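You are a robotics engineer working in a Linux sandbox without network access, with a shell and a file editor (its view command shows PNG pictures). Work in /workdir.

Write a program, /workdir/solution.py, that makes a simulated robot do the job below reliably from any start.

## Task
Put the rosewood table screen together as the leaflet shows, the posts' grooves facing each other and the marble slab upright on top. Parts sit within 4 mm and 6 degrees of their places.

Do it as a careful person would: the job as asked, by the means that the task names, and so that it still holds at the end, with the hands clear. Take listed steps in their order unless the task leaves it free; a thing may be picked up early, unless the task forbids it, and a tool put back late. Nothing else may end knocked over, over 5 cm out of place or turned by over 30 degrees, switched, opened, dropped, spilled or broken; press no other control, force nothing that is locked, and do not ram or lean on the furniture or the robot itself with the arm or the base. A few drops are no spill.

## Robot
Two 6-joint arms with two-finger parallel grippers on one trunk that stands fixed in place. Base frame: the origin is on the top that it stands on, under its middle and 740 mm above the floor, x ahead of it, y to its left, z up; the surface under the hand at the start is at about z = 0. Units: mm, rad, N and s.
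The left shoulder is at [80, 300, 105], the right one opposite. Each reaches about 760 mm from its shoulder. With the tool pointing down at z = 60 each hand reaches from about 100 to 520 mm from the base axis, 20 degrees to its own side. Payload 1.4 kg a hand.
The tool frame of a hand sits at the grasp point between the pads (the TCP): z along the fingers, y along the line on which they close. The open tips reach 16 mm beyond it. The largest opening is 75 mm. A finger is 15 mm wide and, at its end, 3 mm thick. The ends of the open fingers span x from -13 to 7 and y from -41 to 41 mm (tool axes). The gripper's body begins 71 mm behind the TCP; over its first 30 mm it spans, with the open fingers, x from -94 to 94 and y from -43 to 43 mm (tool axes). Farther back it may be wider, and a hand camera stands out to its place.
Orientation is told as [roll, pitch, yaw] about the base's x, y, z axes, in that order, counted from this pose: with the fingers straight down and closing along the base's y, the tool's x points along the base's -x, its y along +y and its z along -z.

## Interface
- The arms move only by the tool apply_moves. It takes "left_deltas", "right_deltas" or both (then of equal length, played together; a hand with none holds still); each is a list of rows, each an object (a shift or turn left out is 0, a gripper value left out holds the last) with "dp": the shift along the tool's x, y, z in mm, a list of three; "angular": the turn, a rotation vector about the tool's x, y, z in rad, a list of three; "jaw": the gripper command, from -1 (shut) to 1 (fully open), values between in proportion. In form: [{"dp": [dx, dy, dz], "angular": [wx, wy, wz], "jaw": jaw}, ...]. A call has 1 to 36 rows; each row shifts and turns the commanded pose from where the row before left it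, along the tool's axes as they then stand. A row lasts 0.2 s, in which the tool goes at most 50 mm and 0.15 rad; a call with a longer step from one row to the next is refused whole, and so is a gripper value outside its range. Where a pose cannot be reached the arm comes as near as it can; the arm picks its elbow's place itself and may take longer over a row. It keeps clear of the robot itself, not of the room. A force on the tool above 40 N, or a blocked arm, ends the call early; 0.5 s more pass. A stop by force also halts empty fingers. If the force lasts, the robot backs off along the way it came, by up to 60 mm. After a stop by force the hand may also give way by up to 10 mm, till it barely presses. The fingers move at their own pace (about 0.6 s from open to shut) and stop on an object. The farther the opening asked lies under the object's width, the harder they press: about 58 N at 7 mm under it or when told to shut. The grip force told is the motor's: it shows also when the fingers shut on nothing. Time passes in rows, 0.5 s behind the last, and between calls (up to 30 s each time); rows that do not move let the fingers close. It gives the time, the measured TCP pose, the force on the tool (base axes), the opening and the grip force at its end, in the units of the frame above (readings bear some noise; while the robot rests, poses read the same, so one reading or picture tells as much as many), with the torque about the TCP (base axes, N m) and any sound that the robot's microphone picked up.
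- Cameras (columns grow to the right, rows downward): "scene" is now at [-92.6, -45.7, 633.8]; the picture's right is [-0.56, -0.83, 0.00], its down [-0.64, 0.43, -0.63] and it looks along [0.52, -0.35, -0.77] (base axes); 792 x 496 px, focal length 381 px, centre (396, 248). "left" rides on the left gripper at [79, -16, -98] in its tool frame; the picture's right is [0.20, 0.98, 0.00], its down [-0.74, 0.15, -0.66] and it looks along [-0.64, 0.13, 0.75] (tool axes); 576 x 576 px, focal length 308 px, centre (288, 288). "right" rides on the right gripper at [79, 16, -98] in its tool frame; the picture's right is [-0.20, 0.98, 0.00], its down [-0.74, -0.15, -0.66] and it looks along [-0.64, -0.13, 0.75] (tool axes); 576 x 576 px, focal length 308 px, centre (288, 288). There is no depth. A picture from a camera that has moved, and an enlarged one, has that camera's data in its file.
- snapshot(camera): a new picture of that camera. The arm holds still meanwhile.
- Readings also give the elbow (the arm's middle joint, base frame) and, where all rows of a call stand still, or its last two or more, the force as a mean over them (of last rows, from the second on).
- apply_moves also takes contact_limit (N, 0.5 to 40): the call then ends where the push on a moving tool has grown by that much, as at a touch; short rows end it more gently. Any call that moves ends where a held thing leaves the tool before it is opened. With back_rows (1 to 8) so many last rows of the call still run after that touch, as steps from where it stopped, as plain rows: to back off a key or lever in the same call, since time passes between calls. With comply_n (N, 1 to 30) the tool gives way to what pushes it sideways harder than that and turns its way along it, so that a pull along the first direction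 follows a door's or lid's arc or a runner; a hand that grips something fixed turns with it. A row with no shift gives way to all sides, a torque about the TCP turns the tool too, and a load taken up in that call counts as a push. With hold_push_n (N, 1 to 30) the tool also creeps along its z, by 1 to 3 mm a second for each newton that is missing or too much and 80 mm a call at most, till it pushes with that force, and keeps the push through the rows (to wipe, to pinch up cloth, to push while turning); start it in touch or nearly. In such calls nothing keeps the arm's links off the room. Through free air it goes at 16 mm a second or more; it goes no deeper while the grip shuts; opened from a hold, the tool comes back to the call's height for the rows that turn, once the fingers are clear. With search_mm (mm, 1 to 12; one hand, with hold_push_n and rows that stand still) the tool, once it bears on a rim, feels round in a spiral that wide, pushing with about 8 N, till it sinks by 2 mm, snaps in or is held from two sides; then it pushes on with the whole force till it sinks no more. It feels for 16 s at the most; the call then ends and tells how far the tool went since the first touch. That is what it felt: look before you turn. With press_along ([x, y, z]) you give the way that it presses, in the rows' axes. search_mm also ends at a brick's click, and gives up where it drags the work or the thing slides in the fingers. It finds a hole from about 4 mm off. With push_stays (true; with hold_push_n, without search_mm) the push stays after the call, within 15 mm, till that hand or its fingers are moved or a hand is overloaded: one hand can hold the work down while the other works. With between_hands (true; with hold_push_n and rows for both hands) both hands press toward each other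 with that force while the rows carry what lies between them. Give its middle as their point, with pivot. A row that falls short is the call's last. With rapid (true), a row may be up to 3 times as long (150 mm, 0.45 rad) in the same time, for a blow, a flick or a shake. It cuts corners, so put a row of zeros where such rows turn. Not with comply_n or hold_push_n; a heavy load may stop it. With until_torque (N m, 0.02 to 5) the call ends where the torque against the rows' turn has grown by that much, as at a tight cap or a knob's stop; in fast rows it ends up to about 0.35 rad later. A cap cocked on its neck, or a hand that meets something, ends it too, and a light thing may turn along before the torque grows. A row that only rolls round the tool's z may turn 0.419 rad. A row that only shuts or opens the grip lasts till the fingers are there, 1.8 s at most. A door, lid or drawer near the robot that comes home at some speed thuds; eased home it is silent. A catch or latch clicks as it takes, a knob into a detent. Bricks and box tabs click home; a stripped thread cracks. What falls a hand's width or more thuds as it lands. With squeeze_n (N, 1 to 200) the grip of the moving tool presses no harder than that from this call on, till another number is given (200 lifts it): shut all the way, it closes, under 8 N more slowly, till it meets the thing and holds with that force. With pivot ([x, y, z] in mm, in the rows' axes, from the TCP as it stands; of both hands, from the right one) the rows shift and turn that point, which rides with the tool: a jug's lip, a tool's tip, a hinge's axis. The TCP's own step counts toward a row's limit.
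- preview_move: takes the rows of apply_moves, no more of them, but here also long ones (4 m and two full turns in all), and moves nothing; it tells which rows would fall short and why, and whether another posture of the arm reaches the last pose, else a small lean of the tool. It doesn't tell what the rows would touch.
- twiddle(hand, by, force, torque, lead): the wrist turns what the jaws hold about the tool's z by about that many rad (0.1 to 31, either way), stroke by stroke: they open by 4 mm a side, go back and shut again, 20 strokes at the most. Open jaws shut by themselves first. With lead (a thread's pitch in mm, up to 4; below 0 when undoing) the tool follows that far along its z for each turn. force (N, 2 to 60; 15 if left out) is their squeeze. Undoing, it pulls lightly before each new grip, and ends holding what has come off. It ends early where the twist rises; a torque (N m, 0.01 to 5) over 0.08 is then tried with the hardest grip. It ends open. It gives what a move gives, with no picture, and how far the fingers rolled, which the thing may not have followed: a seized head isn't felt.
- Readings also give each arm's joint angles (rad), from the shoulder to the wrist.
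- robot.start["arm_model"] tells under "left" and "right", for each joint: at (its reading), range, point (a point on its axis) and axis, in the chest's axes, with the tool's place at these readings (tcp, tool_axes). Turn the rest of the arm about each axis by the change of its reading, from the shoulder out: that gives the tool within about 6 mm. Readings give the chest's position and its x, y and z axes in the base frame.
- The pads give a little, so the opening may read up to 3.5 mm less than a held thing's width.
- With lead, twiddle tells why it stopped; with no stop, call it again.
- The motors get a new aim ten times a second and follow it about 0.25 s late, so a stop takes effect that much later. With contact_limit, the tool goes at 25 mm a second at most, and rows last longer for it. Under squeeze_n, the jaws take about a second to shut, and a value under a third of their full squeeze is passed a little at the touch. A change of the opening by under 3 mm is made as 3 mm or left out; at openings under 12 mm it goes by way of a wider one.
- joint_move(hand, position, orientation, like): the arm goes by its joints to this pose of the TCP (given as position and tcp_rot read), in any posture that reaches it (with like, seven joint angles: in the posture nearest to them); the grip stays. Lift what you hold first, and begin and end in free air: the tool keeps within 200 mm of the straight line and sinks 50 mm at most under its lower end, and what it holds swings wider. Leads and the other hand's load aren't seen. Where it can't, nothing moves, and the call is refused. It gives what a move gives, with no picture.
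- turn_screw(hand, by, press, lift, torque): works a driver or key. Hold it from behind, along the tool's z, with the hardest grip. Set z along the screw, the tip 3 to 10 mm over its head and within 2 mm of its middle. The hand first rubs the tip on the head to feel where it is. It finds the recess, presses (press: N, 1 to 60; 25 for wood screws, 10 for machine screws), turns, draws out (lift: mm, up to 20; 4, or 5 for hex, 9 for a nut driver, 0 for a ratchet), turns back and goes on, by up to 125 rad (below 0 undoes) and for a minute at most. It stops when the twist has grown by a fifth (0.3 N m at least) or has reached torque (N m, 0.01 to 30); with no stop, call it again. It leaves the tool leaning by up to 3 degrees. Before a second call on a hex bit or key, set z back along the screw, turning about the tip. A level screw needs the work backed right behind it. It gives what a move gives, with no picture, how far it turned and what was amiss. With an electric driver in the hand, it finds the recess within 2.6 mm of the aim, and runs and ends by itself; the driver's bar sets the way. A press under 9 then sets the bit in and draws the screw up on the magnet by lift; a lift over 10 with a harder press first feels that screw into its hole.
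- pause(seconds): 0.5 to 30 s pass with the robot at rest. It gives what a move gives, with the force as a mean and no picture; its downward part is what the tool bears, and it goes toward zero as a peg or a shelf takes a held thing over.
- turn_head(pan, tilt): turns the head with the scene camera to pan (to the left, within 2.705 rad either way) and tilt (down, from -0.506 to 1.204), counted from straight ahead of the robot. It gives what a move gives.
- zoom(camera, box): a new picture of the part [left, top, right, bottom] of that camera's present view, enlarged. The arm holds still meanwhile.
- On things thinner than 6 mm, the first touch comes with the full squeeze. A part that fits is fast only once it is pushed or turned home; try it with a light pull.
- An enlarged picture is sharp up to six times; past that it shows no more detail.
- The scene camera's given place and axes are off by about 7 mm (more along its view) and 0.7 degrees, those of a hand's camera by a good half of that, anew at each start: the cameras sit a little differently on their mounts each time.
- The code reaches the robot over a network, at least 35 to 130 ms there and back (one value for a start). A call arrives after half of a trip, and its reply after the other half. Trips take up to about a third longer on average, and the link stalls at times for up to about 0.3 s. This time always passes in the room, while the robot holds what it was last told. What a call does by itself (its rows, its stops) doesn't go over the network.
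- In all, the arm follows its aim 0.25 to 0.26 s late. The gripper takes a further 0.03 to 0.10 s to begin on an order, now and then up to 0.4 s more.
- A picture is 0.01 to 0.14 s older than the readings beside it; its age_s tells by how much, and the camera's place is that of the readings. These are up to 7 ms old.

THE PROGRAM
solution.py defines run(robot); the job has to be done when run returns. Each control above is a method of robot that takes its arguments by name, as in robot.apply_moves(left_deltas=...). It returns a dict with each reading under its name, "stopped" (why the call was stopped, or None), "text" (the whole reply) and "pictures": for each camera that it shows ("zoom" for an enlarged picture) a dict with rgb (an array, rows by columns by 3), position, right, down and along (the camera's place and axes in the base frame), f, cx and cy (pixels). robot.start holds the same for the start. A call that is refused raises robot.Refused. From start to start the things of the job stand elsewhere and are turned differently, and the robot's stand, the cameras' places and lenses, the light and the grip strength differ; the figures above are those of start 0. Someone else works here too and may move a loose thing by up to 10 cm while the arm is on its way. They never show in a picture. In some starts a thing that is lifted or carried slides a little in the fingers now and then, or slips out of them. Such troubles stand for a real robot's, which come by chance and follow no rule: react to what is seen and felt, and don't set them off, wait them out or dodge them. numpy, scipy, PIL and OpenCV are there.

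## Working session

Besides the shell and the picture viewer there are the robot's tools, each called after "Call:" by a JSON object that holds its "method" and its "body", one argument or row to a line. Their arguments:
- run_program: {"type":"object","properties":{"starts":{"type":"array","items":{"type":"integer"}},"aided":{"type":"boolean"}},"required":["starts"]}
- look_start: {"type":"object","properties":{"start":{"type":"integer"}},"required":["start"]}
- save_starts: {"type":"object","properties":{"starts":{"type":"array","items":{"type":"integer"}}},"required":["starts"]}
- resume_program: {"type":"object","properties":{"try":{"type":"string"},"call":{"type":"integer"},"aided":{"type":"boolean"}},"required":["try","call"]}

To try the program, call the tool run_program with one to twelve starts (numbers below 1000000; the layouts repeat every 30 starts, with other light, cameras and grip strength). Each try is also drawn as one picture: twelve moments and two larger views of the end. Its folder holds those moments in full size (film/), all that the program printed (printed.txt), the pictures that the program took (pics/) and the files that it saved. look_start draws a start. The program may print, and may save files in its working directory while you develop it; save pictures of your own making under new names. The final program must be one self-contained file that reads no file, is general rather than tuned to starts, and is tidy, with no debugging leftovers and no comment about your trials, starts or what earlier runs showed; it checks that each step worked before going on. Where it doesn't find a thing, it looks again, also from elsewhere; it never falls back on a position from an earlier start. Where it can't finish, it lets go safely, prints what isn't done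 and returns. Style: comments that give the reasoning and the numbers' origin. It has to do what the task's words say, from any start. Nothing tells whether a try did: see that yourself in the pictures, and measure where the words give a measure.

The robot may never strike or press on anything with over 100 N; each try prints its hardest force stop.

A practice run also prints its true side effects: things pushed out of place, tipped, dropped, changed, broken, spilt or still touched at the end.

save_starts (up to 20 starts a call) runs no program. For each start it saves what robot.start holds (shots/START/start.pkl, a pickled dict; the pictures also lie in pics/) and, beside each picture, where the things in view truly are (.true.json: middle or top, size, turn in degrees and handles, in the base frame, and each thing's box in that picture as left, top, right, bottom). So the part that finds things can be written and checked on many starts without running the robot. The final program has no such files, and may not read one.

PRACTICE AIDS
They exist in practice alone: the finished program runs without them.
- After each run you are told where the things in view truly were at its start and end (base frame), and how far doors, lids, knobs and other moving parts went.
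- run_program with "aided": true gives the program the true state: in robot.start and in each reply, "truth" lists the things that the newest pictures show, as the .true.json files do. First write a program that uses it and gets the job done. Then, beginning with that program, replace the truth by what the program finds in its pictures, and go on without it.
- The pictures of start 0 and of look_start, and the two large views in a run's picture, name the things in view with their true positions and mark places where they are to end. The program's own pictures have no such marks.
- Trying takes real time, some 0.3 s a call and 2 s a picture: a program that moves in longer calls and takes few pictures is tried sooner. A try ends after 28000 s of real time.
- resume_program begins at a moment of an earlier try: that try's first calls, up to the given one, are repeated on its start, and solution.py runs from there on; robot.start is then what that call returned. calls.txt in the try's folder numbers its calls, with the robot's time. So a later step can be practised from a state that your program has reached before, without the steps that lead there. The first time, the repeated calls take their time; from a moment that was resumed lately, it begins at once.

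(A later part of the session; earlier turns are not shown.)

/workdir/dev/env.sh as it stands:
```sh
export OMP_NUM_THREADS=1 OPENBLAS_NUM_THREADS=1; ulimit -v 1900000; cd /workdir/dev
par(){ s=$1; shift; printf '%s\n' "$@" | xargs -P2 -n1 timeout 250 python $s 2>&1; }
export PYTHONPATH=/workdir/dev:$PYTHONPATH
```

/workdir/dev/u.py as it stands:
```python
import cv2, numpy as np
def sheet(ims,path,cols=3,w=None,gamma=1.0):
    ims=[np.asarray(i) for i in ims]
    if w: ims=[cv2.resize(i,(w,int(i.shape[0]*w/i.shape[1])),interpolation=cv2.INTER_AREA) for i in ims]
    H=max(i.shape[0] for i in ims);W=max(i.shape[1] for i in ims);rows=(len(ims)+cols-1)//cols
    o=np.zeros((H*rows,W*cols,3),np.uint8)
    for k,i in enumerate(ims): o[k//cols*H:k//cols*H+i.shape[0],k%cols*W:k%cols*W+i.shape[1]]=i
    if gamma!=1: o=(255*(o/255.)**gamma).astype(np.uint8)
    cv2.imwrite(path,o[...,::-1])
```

View /workdir/runs/072_start192/film.png

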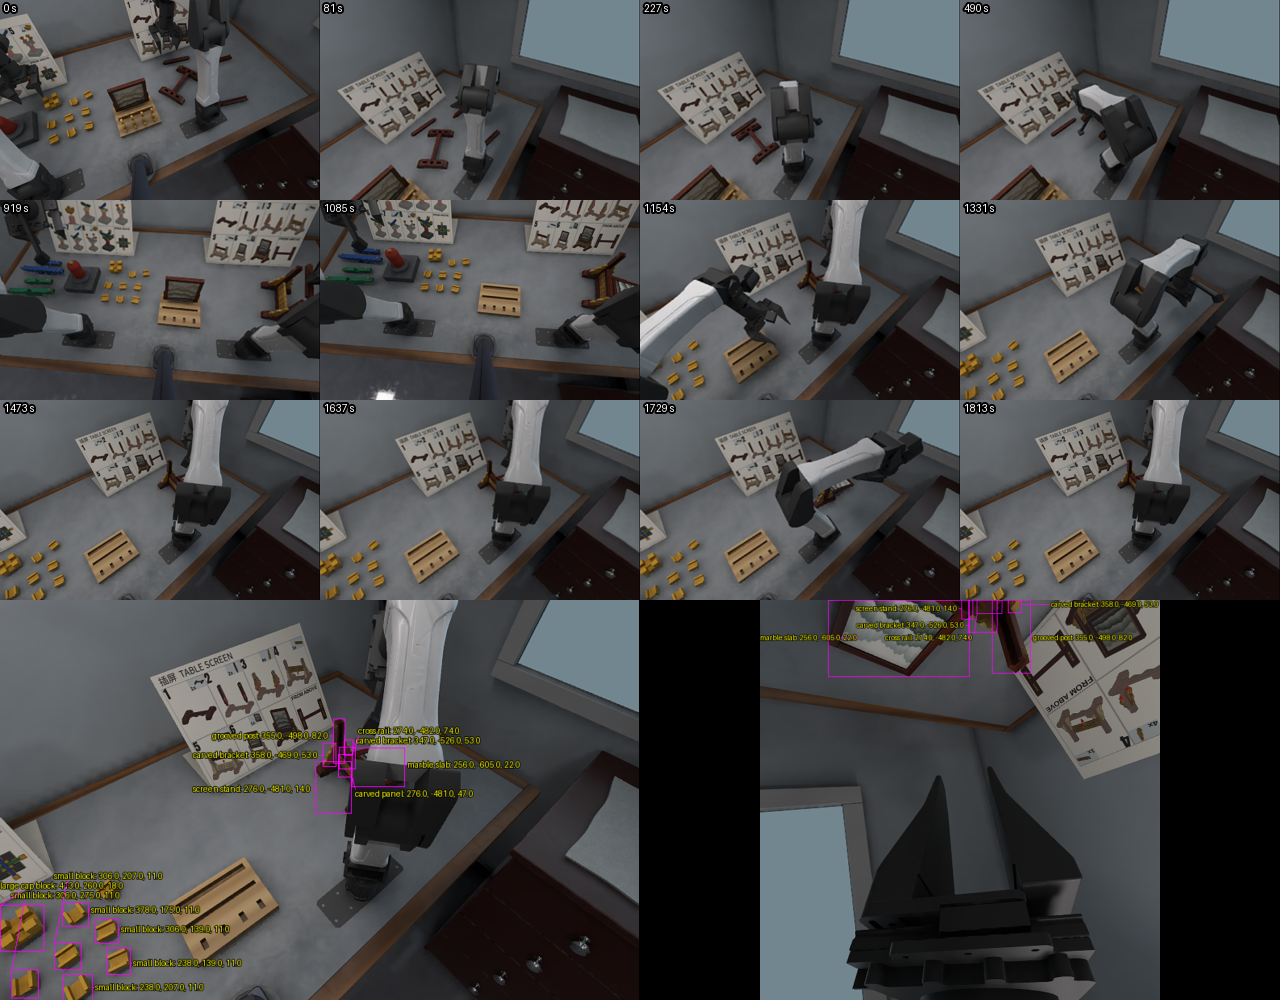

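```bash
cd /workdir/dev; . ./env.sh; ./lg 72_start192 520 640; cat sp.py so.py
```

```text
[522] fit 189 c522 r post1 None 0.01/0.18/0.00/0.18 sh0.07 f 426 [-0. 0. 0. -0. 0. 0.]
[522] fit 190 c522 r post2 True-MOVED 0.26/0.77/0.80/0.77 sh0.28 f 426 [-0.8 2.5 -0.5 -3.7 -1. -1.5]
[522] fit 191 c522 r rail True 0.70/0.73/0.73 sh0.79 f 426 [0.2 0. -0.2 0. -0. -0. ]
[522] fit 192 c522 r stand False 0.18/0.41 sh0.33 f 426 [-0.6 2.3 -0.6 0.1 0.2 0.1]
[523] fit 193 c523 s stand True 0.53/0.54 sh0.49 f 1130 [0. -0.1 -0. -0. -0. 0.1]
[524] line to [254.2 -481.2 186.7] miss [-0.9 -0.2 -0.1] F [1.5 -2.7 2.4] w 16.8
[525] fit 194 c525 r post2 True 0.72/0.73/0.73/0.73 sh0.32 f 410 [0. 0.9 0.1 -0.1 0.3 -0.2]
[525] fit 195 c525 r rail True 0.66/0.74/0.73 sh0.79 f 410 [0.1 0. -0.1 0.1 -0. -0. ]
[525] fit 196 c525 r stand None 0.18/0.41 sh0.29 f 410 [-0.4 3.3 -0.4 0.2 0.1 0.3]
[526] fit 197 c526 s stand True 0.52/0.52 sh0.48 f 1134 [0. -0.1 0. -0. -0. 0. ]
[526] tops [74. 0.] [-75.9 10.1]
[527] line to [253.5 -474.9 184.5] miss [1. 1.2 -1.1] F [0.4 -1.2 2. ] w 16.8
[528] line to [253.5 -474.9 184.5] miss [-0.9 -1.6 1.1] F [1.4 -1.6 1.3] w 16.8
[529] line to [253.5 -474.9 184.5] miss [-0.1 -1.5 0.7] F [1.2 -1.3 1.1] w 16.8
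[530] line to [253.5 -474.9 184.5] miss [0. 1.5 1. ] F [1.3 -2.4 2.7] w 16.8
[530] settled [-0. 1.4 0.9] rot [-0.3 -0.1 -0.1] F [1.3 -2.4 2.7]
[533] fit 198 c533 s stand None 0.15/0.43 sh0.24 f 1342 [-0.2 0.8 -0.2 0. 0. 0. ]
[534] fit 199 c534 r post1 True 0.35/0.35/0.35/0.35 sh0.21 f 414 [0. -0.7 -0.1 0. -0. -0. ]
[534] fit 200 c534 r post2 True 0.71/0.74/0.71/0.74 sh0.40 f 414 [-0.4 0.3 -0.6 0.4 0.3 0.2]
[534] fit 201 c534 r rail True 0.68/0.75/0.76 sh0.79 f 414 [0.1 0. -0.1 0. -0. -0. ]
[534] fit 202 c534 r stand None 0.21/0.38 sh0.26 f 414 [-0.7 0.2 -0.4 0. 0.1 0. ]
[535] fit 203 c535 s stand None 0.15/0.43 sh0.25 f 1421 [1.2 0.1 0.3 -0. -0. 0. ]
[535] tops [74. 0.3] [-75.7 9.5]
[536] line to [253.6 -475.2 184.5] miss [-0.4 -0.1 -1.5] F [0.9 -0.5 1.5] w 16.8
[536] settled [-0.3 0.5 -1.3] rot [0.3 0.2 0.5] F [0.9 -0.5 1.5]
[536] tops [74. 0.3] [-75.7 9.5]
[537] ## enter [-0.3 0.9 1.4]
[537] line to [253.6 -475.2 171.5] miss [-0.4 0.3 1.2] F [2.1 -1.1 1. ] w 16.8
[538] ## enter [-2.8 2.4 -6.1]
[538] line to [253.2 -475.1 162.5] miss [-2.5 2.6 -4.3] F [-0.1 0.2 1.6] w 16.8
[539] ## enter [-4.3 2. -5.8]
[539] line to [252.2 -474.9 162.5] miss [-3.8 2.2 -3.7] F [1.5 -1.1 3.7] w 16.8
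[540] ## enter [-2.6 2.1 -5.8]
[540] line to [252.4 -474.1 162.5] miss [-2.4 2. -4.2] F [0.9 -0.8 2.6] w 16.8
[541] ## enter [-2.9 1.9 -5.7]
[541] line to [252.1 -475.7 162.5] miss [-2.6 1.8 -4. ] F [0.9 -1.7 3.6] w 16.8
[542] ## enter [-3.1 2.4 -6. ]
[542] line to [250.3 -474.4 162.5] miss [-2.9 1.9 -3.9] F [0.7 0.4 1.1] w 16.8
[543] ## enter [-3.1 1.8 -5.4]
[543] line to [250.4 -473.4 162.5] miss [-2.7 1.8 -3.4] F [0.6 -1.6 3. ] w 16.8
[544] ## enter [-2.7 3.9 -5.4]
[544] line to [250.2 -475.5 162.5] miss [-2.6 3.4 -3.8] F [1. -1.6 0.9] w 16.8
[545] ## enter [0.5 0.3 0.3]
[545] line to [247.9 -473.9 162.5] miss [0.4 0. 0.3] F [-0.2 0. 1.9] w 16.8
[546] line to [249.2 -474.3 154.8] miss [0.7 0.5 0.3] F [0.6 -0.8 1.2] w 16.8
[547] line to [254.2 -481.3 140.5] miss [1.9 -4.9 1.3] F [1.1 1.8 1.2] w 16.8
[548] line to [254.2 -481.3 126.3] miss [2.4 -5.5 0.9] F [0.7 1.8 2. ] w 16.8
[549] line to [254.2 -481.3 112.1] miss [2.3 -5.2 2.1] F [0.4 0.8 2.6] w 16.8
[550] line to [254.2 -481.3 97.9] miss [3.2 -5. 0. ] F [-0.3 1.1 1.6] w 16.8
[551] line to [254.2 -481.3 83.7] miss [3.3 -4.4 -2.7] F [-0.1 1.5 5.4] w 16.8
[552] line to [250.9 -476.9 86.4] miss [-0.2 -0.9 -0.2] F [0.9 -0.1 -1. ] w 16.8
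[553] jaw 34 -> 33.9
[554] line to [250.9 -476.9 106.4] miss [-0.2 -0.4 1.6] F [-1.4 0.9 -2.6] w 33.9
[555] line to [250.9 -476.9 126.4] miss [-0.4 -0.2 2.5] F [-0.2 -0.3 -0.6] w 33.9
[556] fit 204 c556 r stand None 0.17/0.26 sh0.21 f 378 [-1.1 -2. 0.4 -0.1 -0. 0.8]
[557] fit 205 c557 s stand None 0.24/0.44 sh0.13 f 1421 [-1.4 1.4 -0.4 0. 0. 0.6]
[559] ## take stock
[562] fit 206 c562 s holder True 0.64/0.64 sh0.70 f 1288 [0.1 0.1 -0. 0. -0. 0. ]
[563] fit 207 c563 s stand True 0.37/0.37 sh0.42 f 1143 [0.6 -1.7 0.9 -0.1 -0. 1. ]
[563] fit 208 c563 s rail True-MOVED 0.10/0.74/0.73 sh0.43 f 1143 [-3.6 -2.6 0.4 0.8 -0.2 -0.6]
[566] fit 209 c566 r stand False 0.16/0.25 sh0.49 f 308 [1.9 -0.7 0.1 -0.1 -0. 0.2]
[567] fit 210 c567 r post1 True 0.56/0.62/0.59/0.62 sh0.64 f 479 [-2.1 -1.6 0.1 0.5 -1.7 0.1]
[567] fit 211 c567 r post2 False 0.08/0.17/0.17/0.17 sh0.41 f 479 [-0.4 0.6 -0. -0.3 -0.9 0.3]
[567] fit 212 c567 r rail True 0.70/0.71/0.69 sh0.84 f 479 [-5.1 1.5 -1.2 0. -0.2 -0.4]
[570] fit 213 c570 s stand True 0.45/0.45 sh0.44 f 1130 [-0.3 -0.1 0.1 -0. -0. -0. ]
[570] fit 214 c570 s post1 True 0.57/0.61/0.59/0.61 sh0.62 f 1130 [-0.1 -0. 0.2 -0.7 -0.6 -0.1]
[570] fit 215 c570 s rail True-MOVED 0.19/0.74/0.79 sh0.44 f 1130 [1. -3.8 0.4 1. -0.2 -0.3]
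[570] ## c570 1676s plan(0s) slab:r -> slab tilt 58 drop 0
[571] jaw 30 -> 29.9
[574] fit 216 c574 r holder None 0.39/0.77 sh0.08 f 308 [-1.7 -0.2 -0.2 -0. 0.1 -0. ]
[574] fit 217 c574 r slab True 0.70/0.71/0.74 sh0.17 f 308 [0.7 0.5 0.4 -0.6 1. -0.3]
[575] fit 218 c575 s holder True 0.38/0.38 sh0.61 f 1308 [0.6 -0.6 0. 0. 0. -0.5]
[576] line to [241.2 -62.5 177.1] miss [-0.2 -0.3 -0.4] F [1.6 -1.4 1.8] w 29.9
[577] fit 219 c577 r holder True-MOVED 0.49/0.62 sh0.14 f 308 [1.3 11.8 -1. -0.1 0.2 0.7]
[577] fit 220 c577 r slab True-MOVED 0.50/0.69/0.93 sh0.26 f 308 [-0.1 0.4 0.8 0.4 -1.4 -1.3]
[578] line to [244.2 -52.5 167.7] miss [0.3 0. 0.7] F [0.8 -0.1 1.5] w 29.9
[578] settled [0.3 0. 0.7] rot [0.3 -0.5 -0.4] F [0.8 -0.1 1.5]
[579] line to [244.2 -52.5 155.7] miss [0.4 0.4 2.2] F [1.3 0.5 1. ] w 29.9
[580] line to [244.2 -52.5 155.7] miss [-0.1 -1. 1.2] F [0.6 0.1 0.7] w 29.9
[581] jaw 0.0 -> 13.6
[582] line to [244.2 -52. 179.9] miss [-2.1 -1.8 -0.1] F [-0.2 -0.1 -4.7] w 13.6
[583] line to [244.2 -52. 195.9] miss [-1.7 -1.7 -2.7] F [-1.8 -0.9 -5.3] w 13.6
[584] fit 221 c584 r slab True 0.83/0.85/0.86 sh0.39 f 362 [-0. 0.6 0.3 0.3 -0.4 0.8]
[585] fit 222 c585 s post2 True-MOVED 0.04/0.60/0.56/0.60 sh0.27 f 1160 [-0.3 -0.4 -0. 1.7 -2.1 0.8]
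[585] fit 223 c585 s stand True 0.54/0.54 sh0.36 f 1160 [0.1 -0.2 -0. 0. 0. 0.1]
[589] fit 224 c589 r slab True 0.77/0.68/0.85 sh0.39 f 308 [0. 0.2 0.4 0.1 -0.1 -0. ]
[590] fit 225 c590 s stand True 0.44/0.44 sh0.39 f 1150 [-0.1 0.1 0.1 -0. 0. -0. ]
[591] line to [264.2 -484. 314.2] miss [-0.1 2.8 -1.4] F [0.4 -1.6 0.3] w 13.6
[592] fit 226 c592 r slab True 0.79/0.83/0.85 sh0.39 f 308 [-0. 0.1 0.2 0.1 -0.1 -0. ]
[593] fit 227 c593 s stand True 0.44/0.44 sh0.39 f 1150 [-0.1 0.1 0.1 -0. 0. -0. ]
[593] tops [74. 0.] [-78.7 -3.9]
[594] line to [251.4 -483.6 312.1] miss [0.3 1.7 -1.2] F [2.2 -0.6 0.7] w 13.6
[595] line to [251.4 -483.6 312.1] miss [-0.5 0.5 -1.5] F [0.3 -2. 1. ] w 13.6
[596] line to [251.4 -483.6 312.1] miss [-0.8 -0.8 0. ] F [0.6 -0.5 -1.2] w 13.6
[597] line to [251.4 -483.6 312.1] miss [-1.7 -0.9 0.4] F [0.3 -1.5 0.1] w 13.6
[597] settled [-1.9 -0.4 0.6] rot [0.3 0.1 0.2] F [0.3 -1.5 0.1]
[600] fit 228 c600 s slab True 0.54/0.65/0.66 sh0.19 f 889 [-3. 1.1 -1.9 0.5 0.6 -0.3]
[600] fit 229 c600 s stand None 0.24 sh0.06 f 889 [1.8 0.4 0.5 0. -0.1 -0. ]
[604] fit 230 c604 l stand True 0.44/0.44 sh0.54 f 397 [-7.9 -7.9 28.8 -4.8 -5.5 -1.5]
[605] fit 231 c605 l stand True 0.44/0.44 sh0.56 f 372 [-0.1 -0. 0. -0.1 0. -0. ]
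[605] fit 232 c605 l post1 True 0.63/0.67/0.67/0.67 sh0.61 f 372 [-0.1 -0.1 0.5 -0.3 -2.5 0.5]
[605] fit 233 c605 l post2 True 0.57/0.61/0.56/0.61 sh0.36 f 372 [0. -0. -0. -0.2 -0.2 -0.2]
[605] fit 234 c605 l slab True 0.81/0.79/0.83 sh0.27 f 372 [-1.7 -0.6 1.5 -0.2 -0.3 -0.1]
[609] fit 235 c609 r slab True 0.83/0.84/0.86 sh0.38 f 308 [0.1 0. -0.2 0. 0. 0. ]
[610] fit 236 c610 s stand None 0.22/0.38 sh0.05 f 1429 [-2.2 -0.7 -0.2 -0. 0. -0.2]
[610] tops [79.2 0.2] [-79.1 -3.6]
[611] line to [253.6 -483.4 312.9] miss [-1. -0.2 0.4] F [0.7 -0.9 -1.4] w 13.6
[612] line to [253.6 -483.4 312.9] miss [0.2 -0.2 -0.1] F [0. -1.8 -1.6] w 13.6
[612] settled [0.5 0.6 -0.2] rot [-0.2 -0.1 0.3] F [0. -1.8 -1.6]
[612] tops [79.2 0.2] [-79.1 -3.6]
[613] ## enter [0.7 1. -0.2]
[613] line to [253.6 -483.4 299.9] miss [0.5 0.6 -0.2] F [0.5 -1.4 -0.7] w 13.6
[614] ## enter [2.7 -1.3 1. ]
[614] line to [257.6 -484.2 290.9] miss [2.2 -0.6 0.6] F [0.1 -1.8 0. ] w 13.6
[615] line to [266.5 -485.8 282.7] miss [1. -0.3 0.8] F [-0.4 -1.6 -0.9] w 13.6
[616] line to [266.8 -484.1 268.9] miss [1.4 -0.3 0.3] F [0. -1.6 -1.1] w 13.6
[617] line to [266.8 -484.1 255.2] miss [1.2 -0.4 -0.8] F [0.3 -2.3 0.6] w 13.6
[618] line to [266.8 -484.1 241.4] miss [1.1 0.6 -2.9] F [-1.1 -0.9 1.4] w 13.6
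[619] line to [266.8 -484.1 227.6] miss [1.5 0.9 -5.1] F [0.1 -0.7 0.7] w 13.6
[620] line to [266.8 -484.1 232.7] miss [1.5 0.9 2.6] F [0.3 -2.2 -1.2] w 13.6
[620] ## rub 2.0 [0.8 2.6 -5.1] -> [3.4 -0.5 -2.5]
[621] line to [265.3 -485.1 230.1] miss [0.1 0.9 -0.8] F [0. 2.3 -0.9] w 13.6
[622] jaw 30 -> 29.9
[623] line to [265.3 -485.1 250.1] miss [1.5 0.9 3.4] F [-0.7 1.7 -3.1] w 29.6
[624] line to [265.3 -485.1 286.1] miss [1. -0.4 3.8] F [-0.7 1.8 -3.1] w 29.6
[625] fit 237 c625 r stand None 0.19/0.35 sh0.04 f 308 [0.2 1.4 0.1 0.1 -0. 0.7]
[625] fit 238 c625 r slab True-MOVED 0.46/0.56/0.62 sh0.28 f 308 [-0.7 1.4 0.3 -1.4 -1.5 0. ]
[626] fit 239 c626 s stand None 0.13/0.38 sh0.14 f 1137 [0.1 0.9 -0.1 0. -0. -0.4]
[628] ## take stock
[631] fit 240 c631 s holder True-MOVED 0.49/0.86 sh0.77 f 1805 [-1.6 -12. -0. -0. 0. -0.3]
[634] fit 241 c634 s stand True 0.34/0.35 sh0.21 f 1134 [-1.5 8.4 -1.4 0.1 0. 0.3]
[634] fit 242 c634 s slab False 0.20/0.25/0.20 sh0.31 f 1134 [-1. 0.9 -0.2 0.1 0.1 0.2]
[639] credit slab support 0.04 match 0.00 size 288 -> 0
[639] fit 243 c639 s slab id 0.04 sh0.77 f 1319 [0.2 0.2 -1.5 0.4 -0.2 0.3]
[640] fit 244 c640 s slab id 0.23 sh0.25 f 1302 [-1.6 -0.5 -38.4 -0.3 -0. -0.1]
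# sp.py RUN_START FROM TO : sheet of the program's own pictures between two picture numbers
import sys,glob,cv2,os
from u import sheet
d=glob.glob(f"/workdir/runs/0*{sys.argv[1]}")[0]
fs=sorted(glob.glob(d+'/pics/*.png'),key=lambda f:int(os.path.basename(f).split('_')[0]))
a,b=int(sys.argv[2]),int(sys.argv[3]); ims=[]
for f in fs:
    n=int(os.path.basename(f).split('_')[0])
    if a<=n<=b:
        im=cv2.imread(f)[...,::-1]; s=360/max(im.shape[:2]); im=cv2.resize(im,None,fx=s,fy=s,interpolation=cv2.INTER_AREA).copy()
        cv2.putText(im,os.path.basename(f),(3,14),0,0.5,(255,255,0),1); ims.append(im)
print(len(ims)); sheet(ims,'/tmp/a.png',cols=5,gamma=0.7)
import pickle,sys,glob,cv2
from u import sheet
d=glob.glob(f"/workdir/runs/0*{sys.argv[1]}")[0];O=pickle.load(open(d+'/ov.pkl','rb'));idx=[]
for a in sys.argv[2:]:
    idx+=list(range(len(O)))[slice(*[int(x) if x else None for x in a.split(':')])] if ':' in a else [int(a)]
sheet([cv2.imdecode(O[i],1)[...,::-1] for i in idx],'/tmp/a.png',cols=4 if len(idx)>6 else 3)
```

```bash
cd /workdir/dev; . ./env.sh; python so.py 72_start192 189 190 194 200 209 210 211 212 214 215 222 228 231 233 234 238; ./lg 72_start192 470 521 | cut -c1-130 | tail -60
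```

```text
[470] fit 162 c470 r stand True 0.61/0.61 sh0.33 f 466 [-0.2 -0.4 -0.2 -0.2 0.1 -0. ]
[471] line to [252.3 -469.6 202.7] miss [1.1 1.4 -0.3] F [1.3 -0.9 0.7] w 7.0
[472] fit 163 c472 r post1 True 0.57/0.60/0.58/0.56 sh0.60 f 461 [0. -0.6 -0.1 0.1 -0.1 0.2]
[472] fit 164 c472 r post2 True 0.77/0.78/0.78/0.78 sh0.32 f 461 [0.2 -0.1 -0. 0.1 0.1 0.1]
[472] fit 165 c472 r panel True 0.61/0.64/0.64 sh0.69 f 461 [0.1 0. 0.1 -0. -0.1 0.1]
[472] fit 166 c472 r stand True 0.57/0.57 sh0.37 f 461 [-0.1 -0.2 -0.2 -0.1 0. 0.1]
[472] tops [75.1 -0.1] [-74.5 -0.3]
[473] line to [250.9 -469.5 200.4] miss [-0.3 0. -0.1] F [1.4 -0.5 2.5] w 7.0
[473] settled [-0.1 0.2 -0.5] rot [-0.1 -0.3 0.2] F [1.4 -0.5 2.5]
[474] fit 167 c474 s panel None 0.56/0.60/0.61 sh0.07 f 1260 [0. 0.2 -0.2 0.1 0. 0.1]
[474] fit 168 c474 s stand True 0.43/0.43 sh0.31 f 1260 [0. 0.2 -0.1 -0. -0. -0.1]
[475] fit 169 c475 r post1 True 0.62/0.62/0.63/0.63 sh0.51 f 415 [-0. 0.4 0. 0. 0. 0. ]
[475] fit 170 c475 r post2 True 0.79/0.82/0.79/0.82 sh0.27 f 415 [0. 0.1 -0.2 0. 0. -0. ]
[475] fit 171 c475 r panel True 0.62/0.64/0.67 sh0.69 f 415 [0.1 -0. 0.1 -0. -0.1 0.1]
[475] fit 172 c475 r stand True 0.63/0.63 sh0.33 f 415 [0.1 -0. -0.2 -0. -0. 0. ]
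[475] tops [75.1 -0.1] [-74.5 -0.3]
[476] line to [250.9 -469.3 200.4] miss [0.2 0.4 -1.1] F [1.3 -0.7 1.2] w 7.0
[476] settled [0.1 0.5 -1. ] rot [-0.2 0.1 0. ] F [1.3 -0.7 1.2]
[476] tops [75.1 -0.1] [-74.5 -0.3]
[477] ## enter [1.9 0.7 1.5]
[477] line to [250.9 -469.3 187.4] miss [2. 1.1 1.5] F [1.7 0.4 1.2] w 7.0
[478] ## enter [2.6 0.6 1.3]
[478] line to [250.4 -469.1 178.4] miss [2.5 0.6 1. ] F [0.6 -1.1 1.6] w 7.0
[479] line to [252.8 -469.7 170.7] miss [-0.8 0.8 0.7] F [1.1 -1.7 0. ] w 7.0
[480] line to [252.5 -469.3 156.4] miss [-0.1 0.4 -1. ] F [1.4 -1.8 0.8] w 7.0
[481] line to [252.5 -469.3 142.2] miss [-0.6 0.1 -0.4] F [2.1 -2.7 1.3] w 7.0
[482] line to [252.5 -469.3 127.9] miss [-0.6 0.4 -0.6] F [0.9 -1.8 1. ] w 7.0
[483] line to [252.5 -469.3 113.7] miss [-0.3 0.9 -1.6] F [1. 0.2 1.1] w 7.0
[484] line to [252.5 -469.3 99.4] miss [-0. 0.6 -1.1] F [0.5 0.7 1.9] w 7.0
[485] line to [252.5 -469.3 85.2] miss [0.2 0.6 -0.1] F [0.3 0.4 0.6] w 7.0
[486] line to [252.3 -469.9 85.3] miss [0.7 0.6 1.1] F [0.9 0.6 1. ] w 7.0
[487] jaw 20 -> 20.0
[488] line to [252.3 -469.9 105.3] miss [0.6 -0.5 1.1] F [0.8 -0.3 -1.2] w 20.0
[489] line to [252.3 -469.9 125.3] miss [0.1 0.1 1.4] F [0. -0.4 -1.2] w 20.0
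[490] fit 173 c490 r stand True 0.48/0.46 sh0.26 f 358 [0.4 -0.4 -0.3 -0.1 0. 0.1]
[492] ## take stock
[495] fit 174 c495 s holder True-MOVED 0.22/0.63 sh0.69 f 1260 [-0.5 -13.4 0.1 0. 0. 0.2]
[496] fit 175 c496 s stand True-MOVED 0.20/0.52 sh0.50 f 1110 [1.3 -13.7 1.2 -0.2 -0.1 0.1]
[497] fit 176 c497 s rail True 0.63/0.63 sh1.00 f 1952 [0.3 0.9 0.1 0. -0. 0.2]
[501] fit 177 c501 r stand False 0.19/0.31 sh0.62 f 308 [-3.5 1. -1.4 0.1 0.2 -0.3]
[502] fit 178 c502 r post1 True 0.52/0.53/0.52/0.53 sh0.70 f 477 [-2.7 -4. -1.3 0.2 -0.2 -0.3]
[502] fit 179 c502 r post2 False 0.16/0.21/0.20/0.20 sh0.71 f 477 [-1. 1. 0.1 -0.2 -2.4 0.3]
[502] fit 180 c502 r panel True 0.58/0.59/0.49 sh0.75 f 477 [-2.9 4.5 -1.6 -1. -0.2 0.1]
[505] fit 181 c505 s stand True 0.36/0.36 sh0.48 f 1122 [-0.2 -0.4 0.2 0. -0. -0.1]
[505] fit 182 c505 s post1 True 0.63/0.62/0.62/0.62 sh0.69 f 1122 [0. 0. -0.1 -0.3 0.3 -0. ]
[505] fit 183 c505 s panel True-MOVED 0.52/0.65/0.70 sh0.71 f 1122 [-0. 0.2 7.3 -0.1 0.1 0.2]
[505] ## c505 1535s plan(1s) rail:r -> rail tilt 30 drop 0
[506] jaw 34 -> 33.9
[509] fit 184 c509 r rail True 0.74/0.75 sh1.00 f 619 [0.6 -0.7 -0.1 -0.1 0. -0. ]
[510] line to [407.3 -336.8 42.9] miss [0.4 -0.8 0.9] F [-0.5 -1.1 1.7] w 33.9
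[511] fit 185 c511 r rail True 0.62/0.73 sh1.00 f 580 [0.3 -0.2 -0.1 -0. -0. -0.1]
[512] line to [407.2 -337. 32.9] miss [0.7 -0.5 0.4] F [0.8 -0.4 0.2] w 33.9
[512] settled [0.7 -0.5 0.4] rot [-0. -0. -0.1] F [0.8 -0.4 0.2]
[513] line to [407.2 -337. 20.9] miss [-0.2 -0. -0. ] F [0.4 -0.1 1.9] w 33.9
[514] jaw 0.0 -> 17.1
[515] line to [406.9 -337.1 46.1] miss [1.1 0.6 1.6] F [-0.4 1.2 -1.8] w 17.1
[516] line to [406.9 -337.1 54.1] miss [1.3 0.9 1.1] F [1.3 0.8 -1.4] w 16.8
[517] fit 186 c517 r rail True 0.68/0.68/0.69 sh0.79 f 621 [0.4 0. 0.1 0.2 0.4 0. ]
[518] fit 187 c518 s post2 True 0.79/0.80/0.79/0.80 sh0.35 f 1137 [0. 0. -0. 0.1 0.1 0. ]
[518] fit 188 c518 s stand None 0.52/0.58 sh0.09 f 1137 [0.1 -0.2 -0.1 -0. -0. 0.1]
```

View /tmp/a.png

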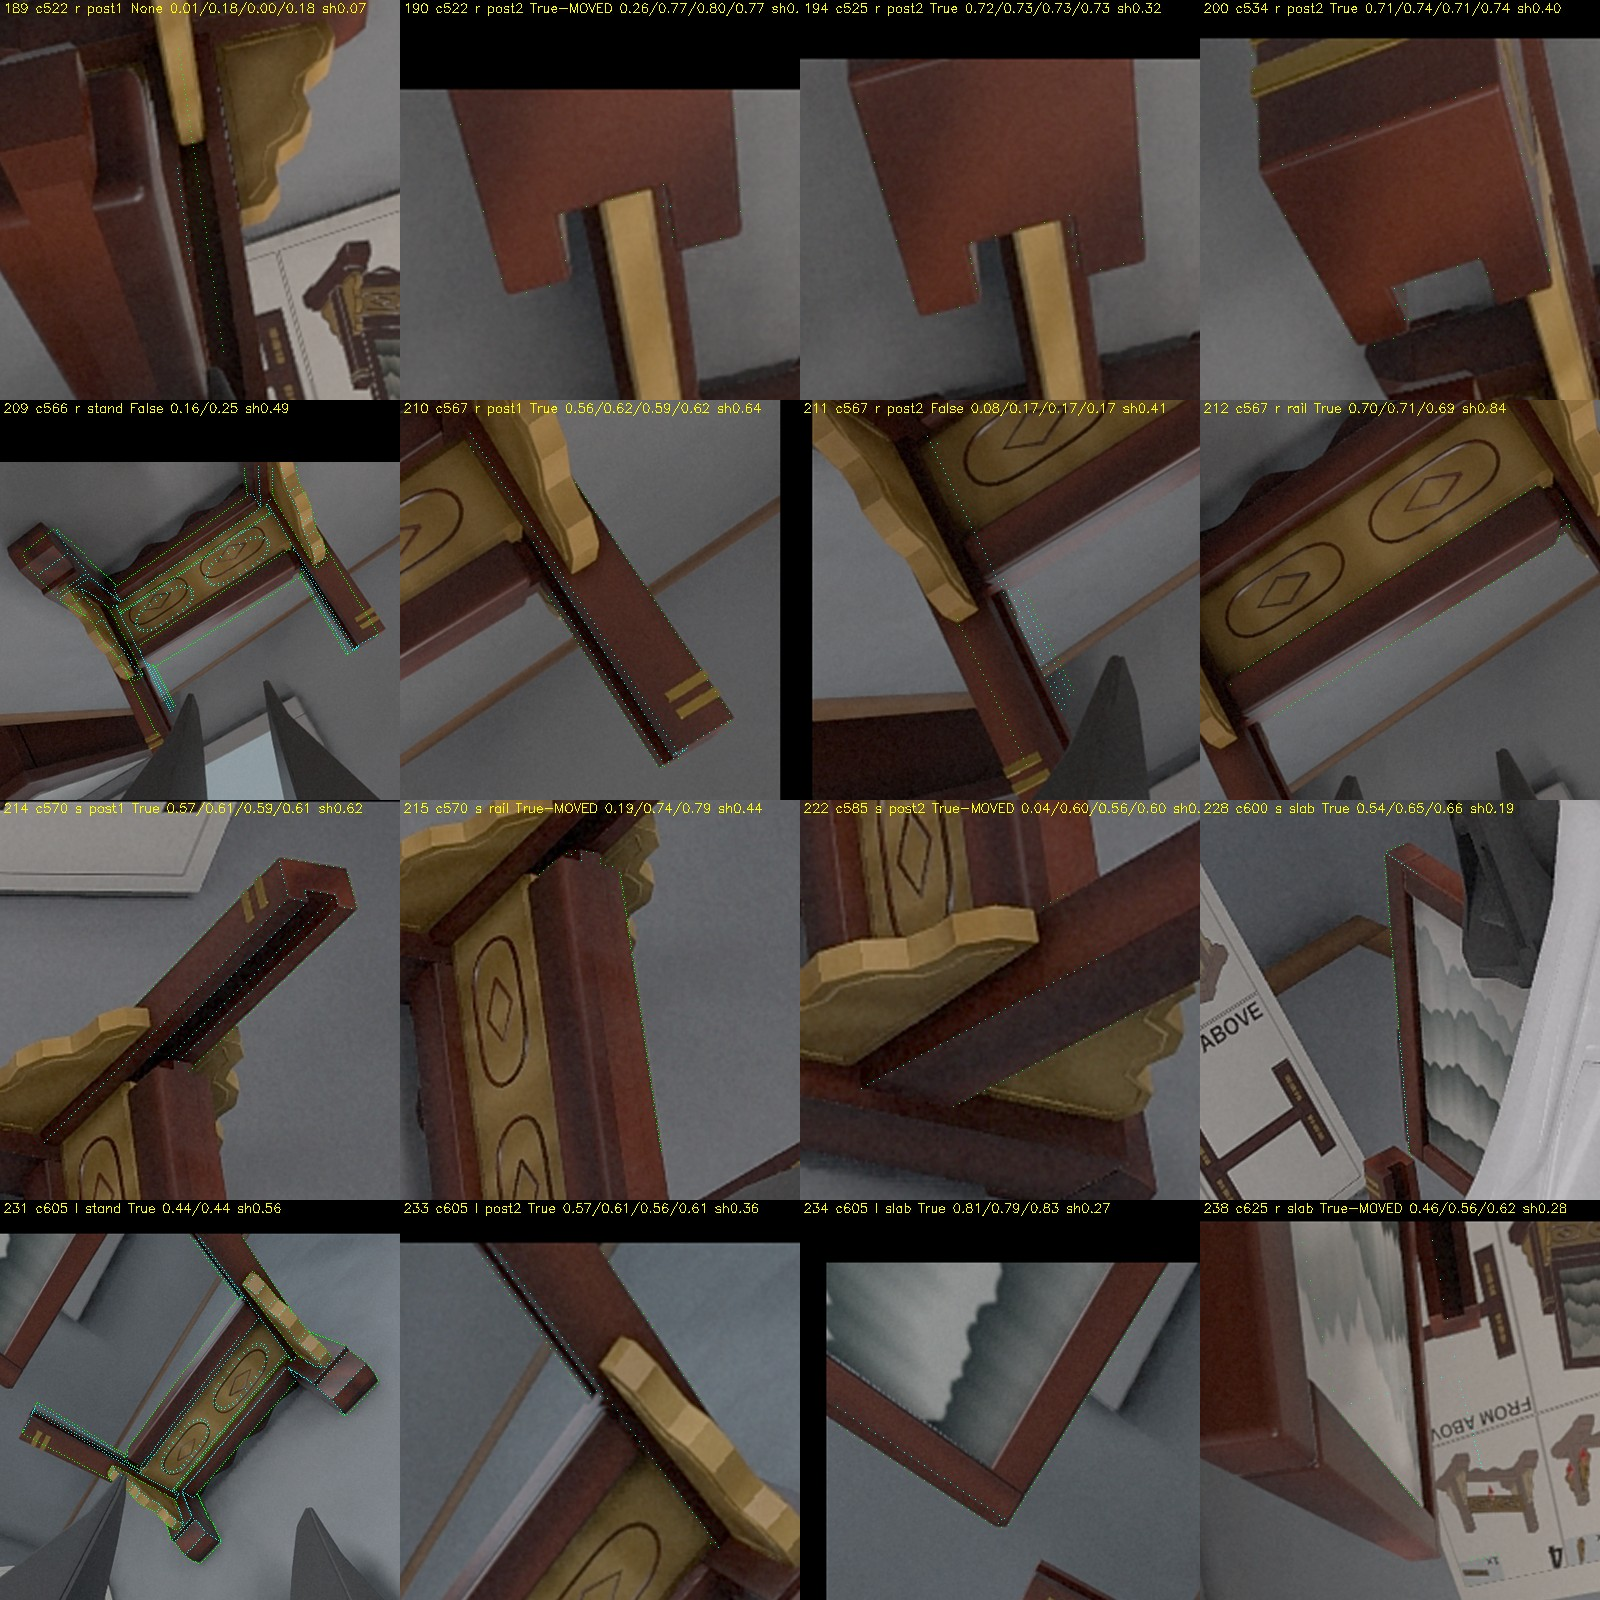

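```bash
cd /workdir/dev; . ./env.sh; python so.py 72_start192 166 169 170 171 172 173 175 177 178 179 180 181 182 183 187 192; awk -F'[][]' '$2+0>=486 && $2+0<=508' ../runs/072_start192/log.txt | cut -c1-170; sed -n '486,500p' ../runs/072_start192/calls.txt | cut -c1-200
```

```text
[486]    line to [ 252.3 -469.9   85.3] miss [0.7 0.6 1.1] F [0.9 0.6 1. ] w 7.0
[487]    jaw 20 -> 20.0
[488]    line to [ 252.3 -469.9  105.3] miss [ 0.6 -0.5  1.1] F [ 0.8 -0.3 -1.2] w 20.0
[489]    line to [ 252.3 -469.9  125.3] miss [0.1 0.1 1.4] F [ 0.  -0.4 -1.2] w 20.0
[490]   fit 173 c490 r stand True 0.48/0.46 sh0.26 f 358 [ 0.4 -0.4 -0.3 -0.1  0.   0.1]
[492]    swing right [-0.79, -0.35, 1.4, 1.4, 0.0, 0.0] err mrad [ 2.4  1.8 -0.6 -0.6  5.6  3.3]
[492] ## take stock
[495]   fit 174 c495 s holder True-MOVED 0.22/0.63 sh0.69 f 1260 [ -0.5 -13.4   0.1   0.    0.    0.2]
[496]   fit 175 c496 s stand True-MOVED 0.20/0.52 sh0.50 f 1110 [  1.3 -13.7   1.2  -0.2  -0.1   0.1]
[497]   fit 176 c497 s rail True 0.63/0.63 sh1.00 f 1952 [ 0.3  0.9  0.1  0.  -0.   0.2]
[500]    swing right [0.02, -0.47, 2.16, 1.25, -0.88, -1.65] err mrad [-6.1  3.1 -4.4  4.2  1.7  8.5]
[501]   fit 177 c501 r stand False 0.19/0.31 sh0.62 f 308 [-3.5  1.  -1.4  0.1  0.2 -0.3]
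[502]   fit 178 c502 r post1 True 0.52/0.53/0.52/0.53 sh0.70 f 477 [-2.7 -4.  -1.3  0.2 -0.2 -0.3]
[502]   fit 179 c502 r post2 False 0.16/0.21/0.20/0.20 sh0.71 f 477 [-1.   1.   0.1 -0.2 -2.4  0.3]
[502]   fit 180 c502 r panel True 0.58/0.59/0.49 sh0.75 f 477 [-2.9  4.5 -1.6 -1.  -0.2  0.1]
[504]    swing right [-0.79, -0.35, 1.4, 1.4, 0.0, 0.0] err mrad [ 0.  -5.8  1.9 -1.5  5.2  0.1]
[505]   fit 181 c505 s stand True 0.36/0.36 sh0.48 f 1122 [-0.2 -0.4  0.2  0.  -0.  -0.1]
[505]   fit 182 c505 s post1 True 0.63/0.62/0.62/0.62 sh0.69 f 1122 [ 0.   0.  -0.1 -0.3  0.3 -0. ]
[505]   fit 183 c505 s panel True-MOVED 0.52/0.65/0.70 sh0.71 f 1122 [-0.   0.2  7.3 -0.1  0.1  0.2]
[505]   at holder [192.5 -59.6  10.3] rel [196.1 -59.8  -0.1   0.1  -0.   -2. ]
[505]   at bracket1 [ 196.1 -438.    52.9] rel [-78.1  29.4  28.7  -0.2  -0.5 -90. ]
[505]   at bracket2 [ 348.1 -473.4   52.4] rel [ 78.   29.1  28.    0.1  -0.1 -90. ]
[505]   at bracket3 [ 183.2 -494.6   51.9] rel [-78.  -29.   27.6  -0.   -0.   90. ]
[505]   at bracket4 [ 335.2 -529.6   52. ] rel [ 78.  -29.   27.6   0.   -0.   90. ]
[505]   at panel [ 263.7 -480.1   51.9] rel [-2.8  3.1 32.8 -1.2 -0.   0.2]
[505]   at slab [242.4 -61.5  88.5] rel [46.4  0.   6.   0.   0.  90. ]
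[505]   at leaflet1 [ 589.1 -391.9  132.5] rel [ 492.6 -393.5   -0.     0.     0.   -89.1]
[505]   at leaflet2 [596.8 390.9 132.6] rel [500.2 390.7   0.2  -0.    0.1 -89.8]
[505]   at stand [ 265.7 -484.1   13.8] rel [ 265.7 -484.1   -0.    -0.    -0.1  -13. ]
[505]   at rail [ 406.  -348.     7.9] rel [ 406.  -348.    -0.1   -0.    -0.   -98.5]
[505]   at post1 [ 341.8 -501.6   81.1] rel [ 78.   -0.   27.6   0.2   0.1 179.7]
[505]   at post2 [ 189.6 -466.6   81. ] rel [-78.    0.   27.6   0.    0.    0. ]
[505] ## c505 1535s plan(1s) rail:r -> rail tilt 30 drop 0
[505] ways [array([[ 0.,  0., 40.]]), array([[0., 0., 8.]]), array([[ 0.,  0., 16.]]), array([[ 0.,  0., 40.]])]
[506]    jaw 34 -> 33.9
[508]    swing right [0.02, 0.42, 1.58, 1.26, -0.53, -1.67] err mrad [ 1.1 -0.1 -3.6  5.1 -7.8 -6.3]
486 862.1 s apply_moves
487 863.1 s apply_moves
488 865.1 s apply_moves
489 866.3 s apply_moves
490 866.4 s zoom
491 868.8 s apply_moves
492 869.6 s joint_move
493 871.4 s turn_head
494 871.5 s snapshot
495 871.5 s zoom
496 872.0 s zoom
497 872.9 s zoom
498 875.9 s apply_moves
499 877.2 s apply_moves
500 878.0 s joint_move
```

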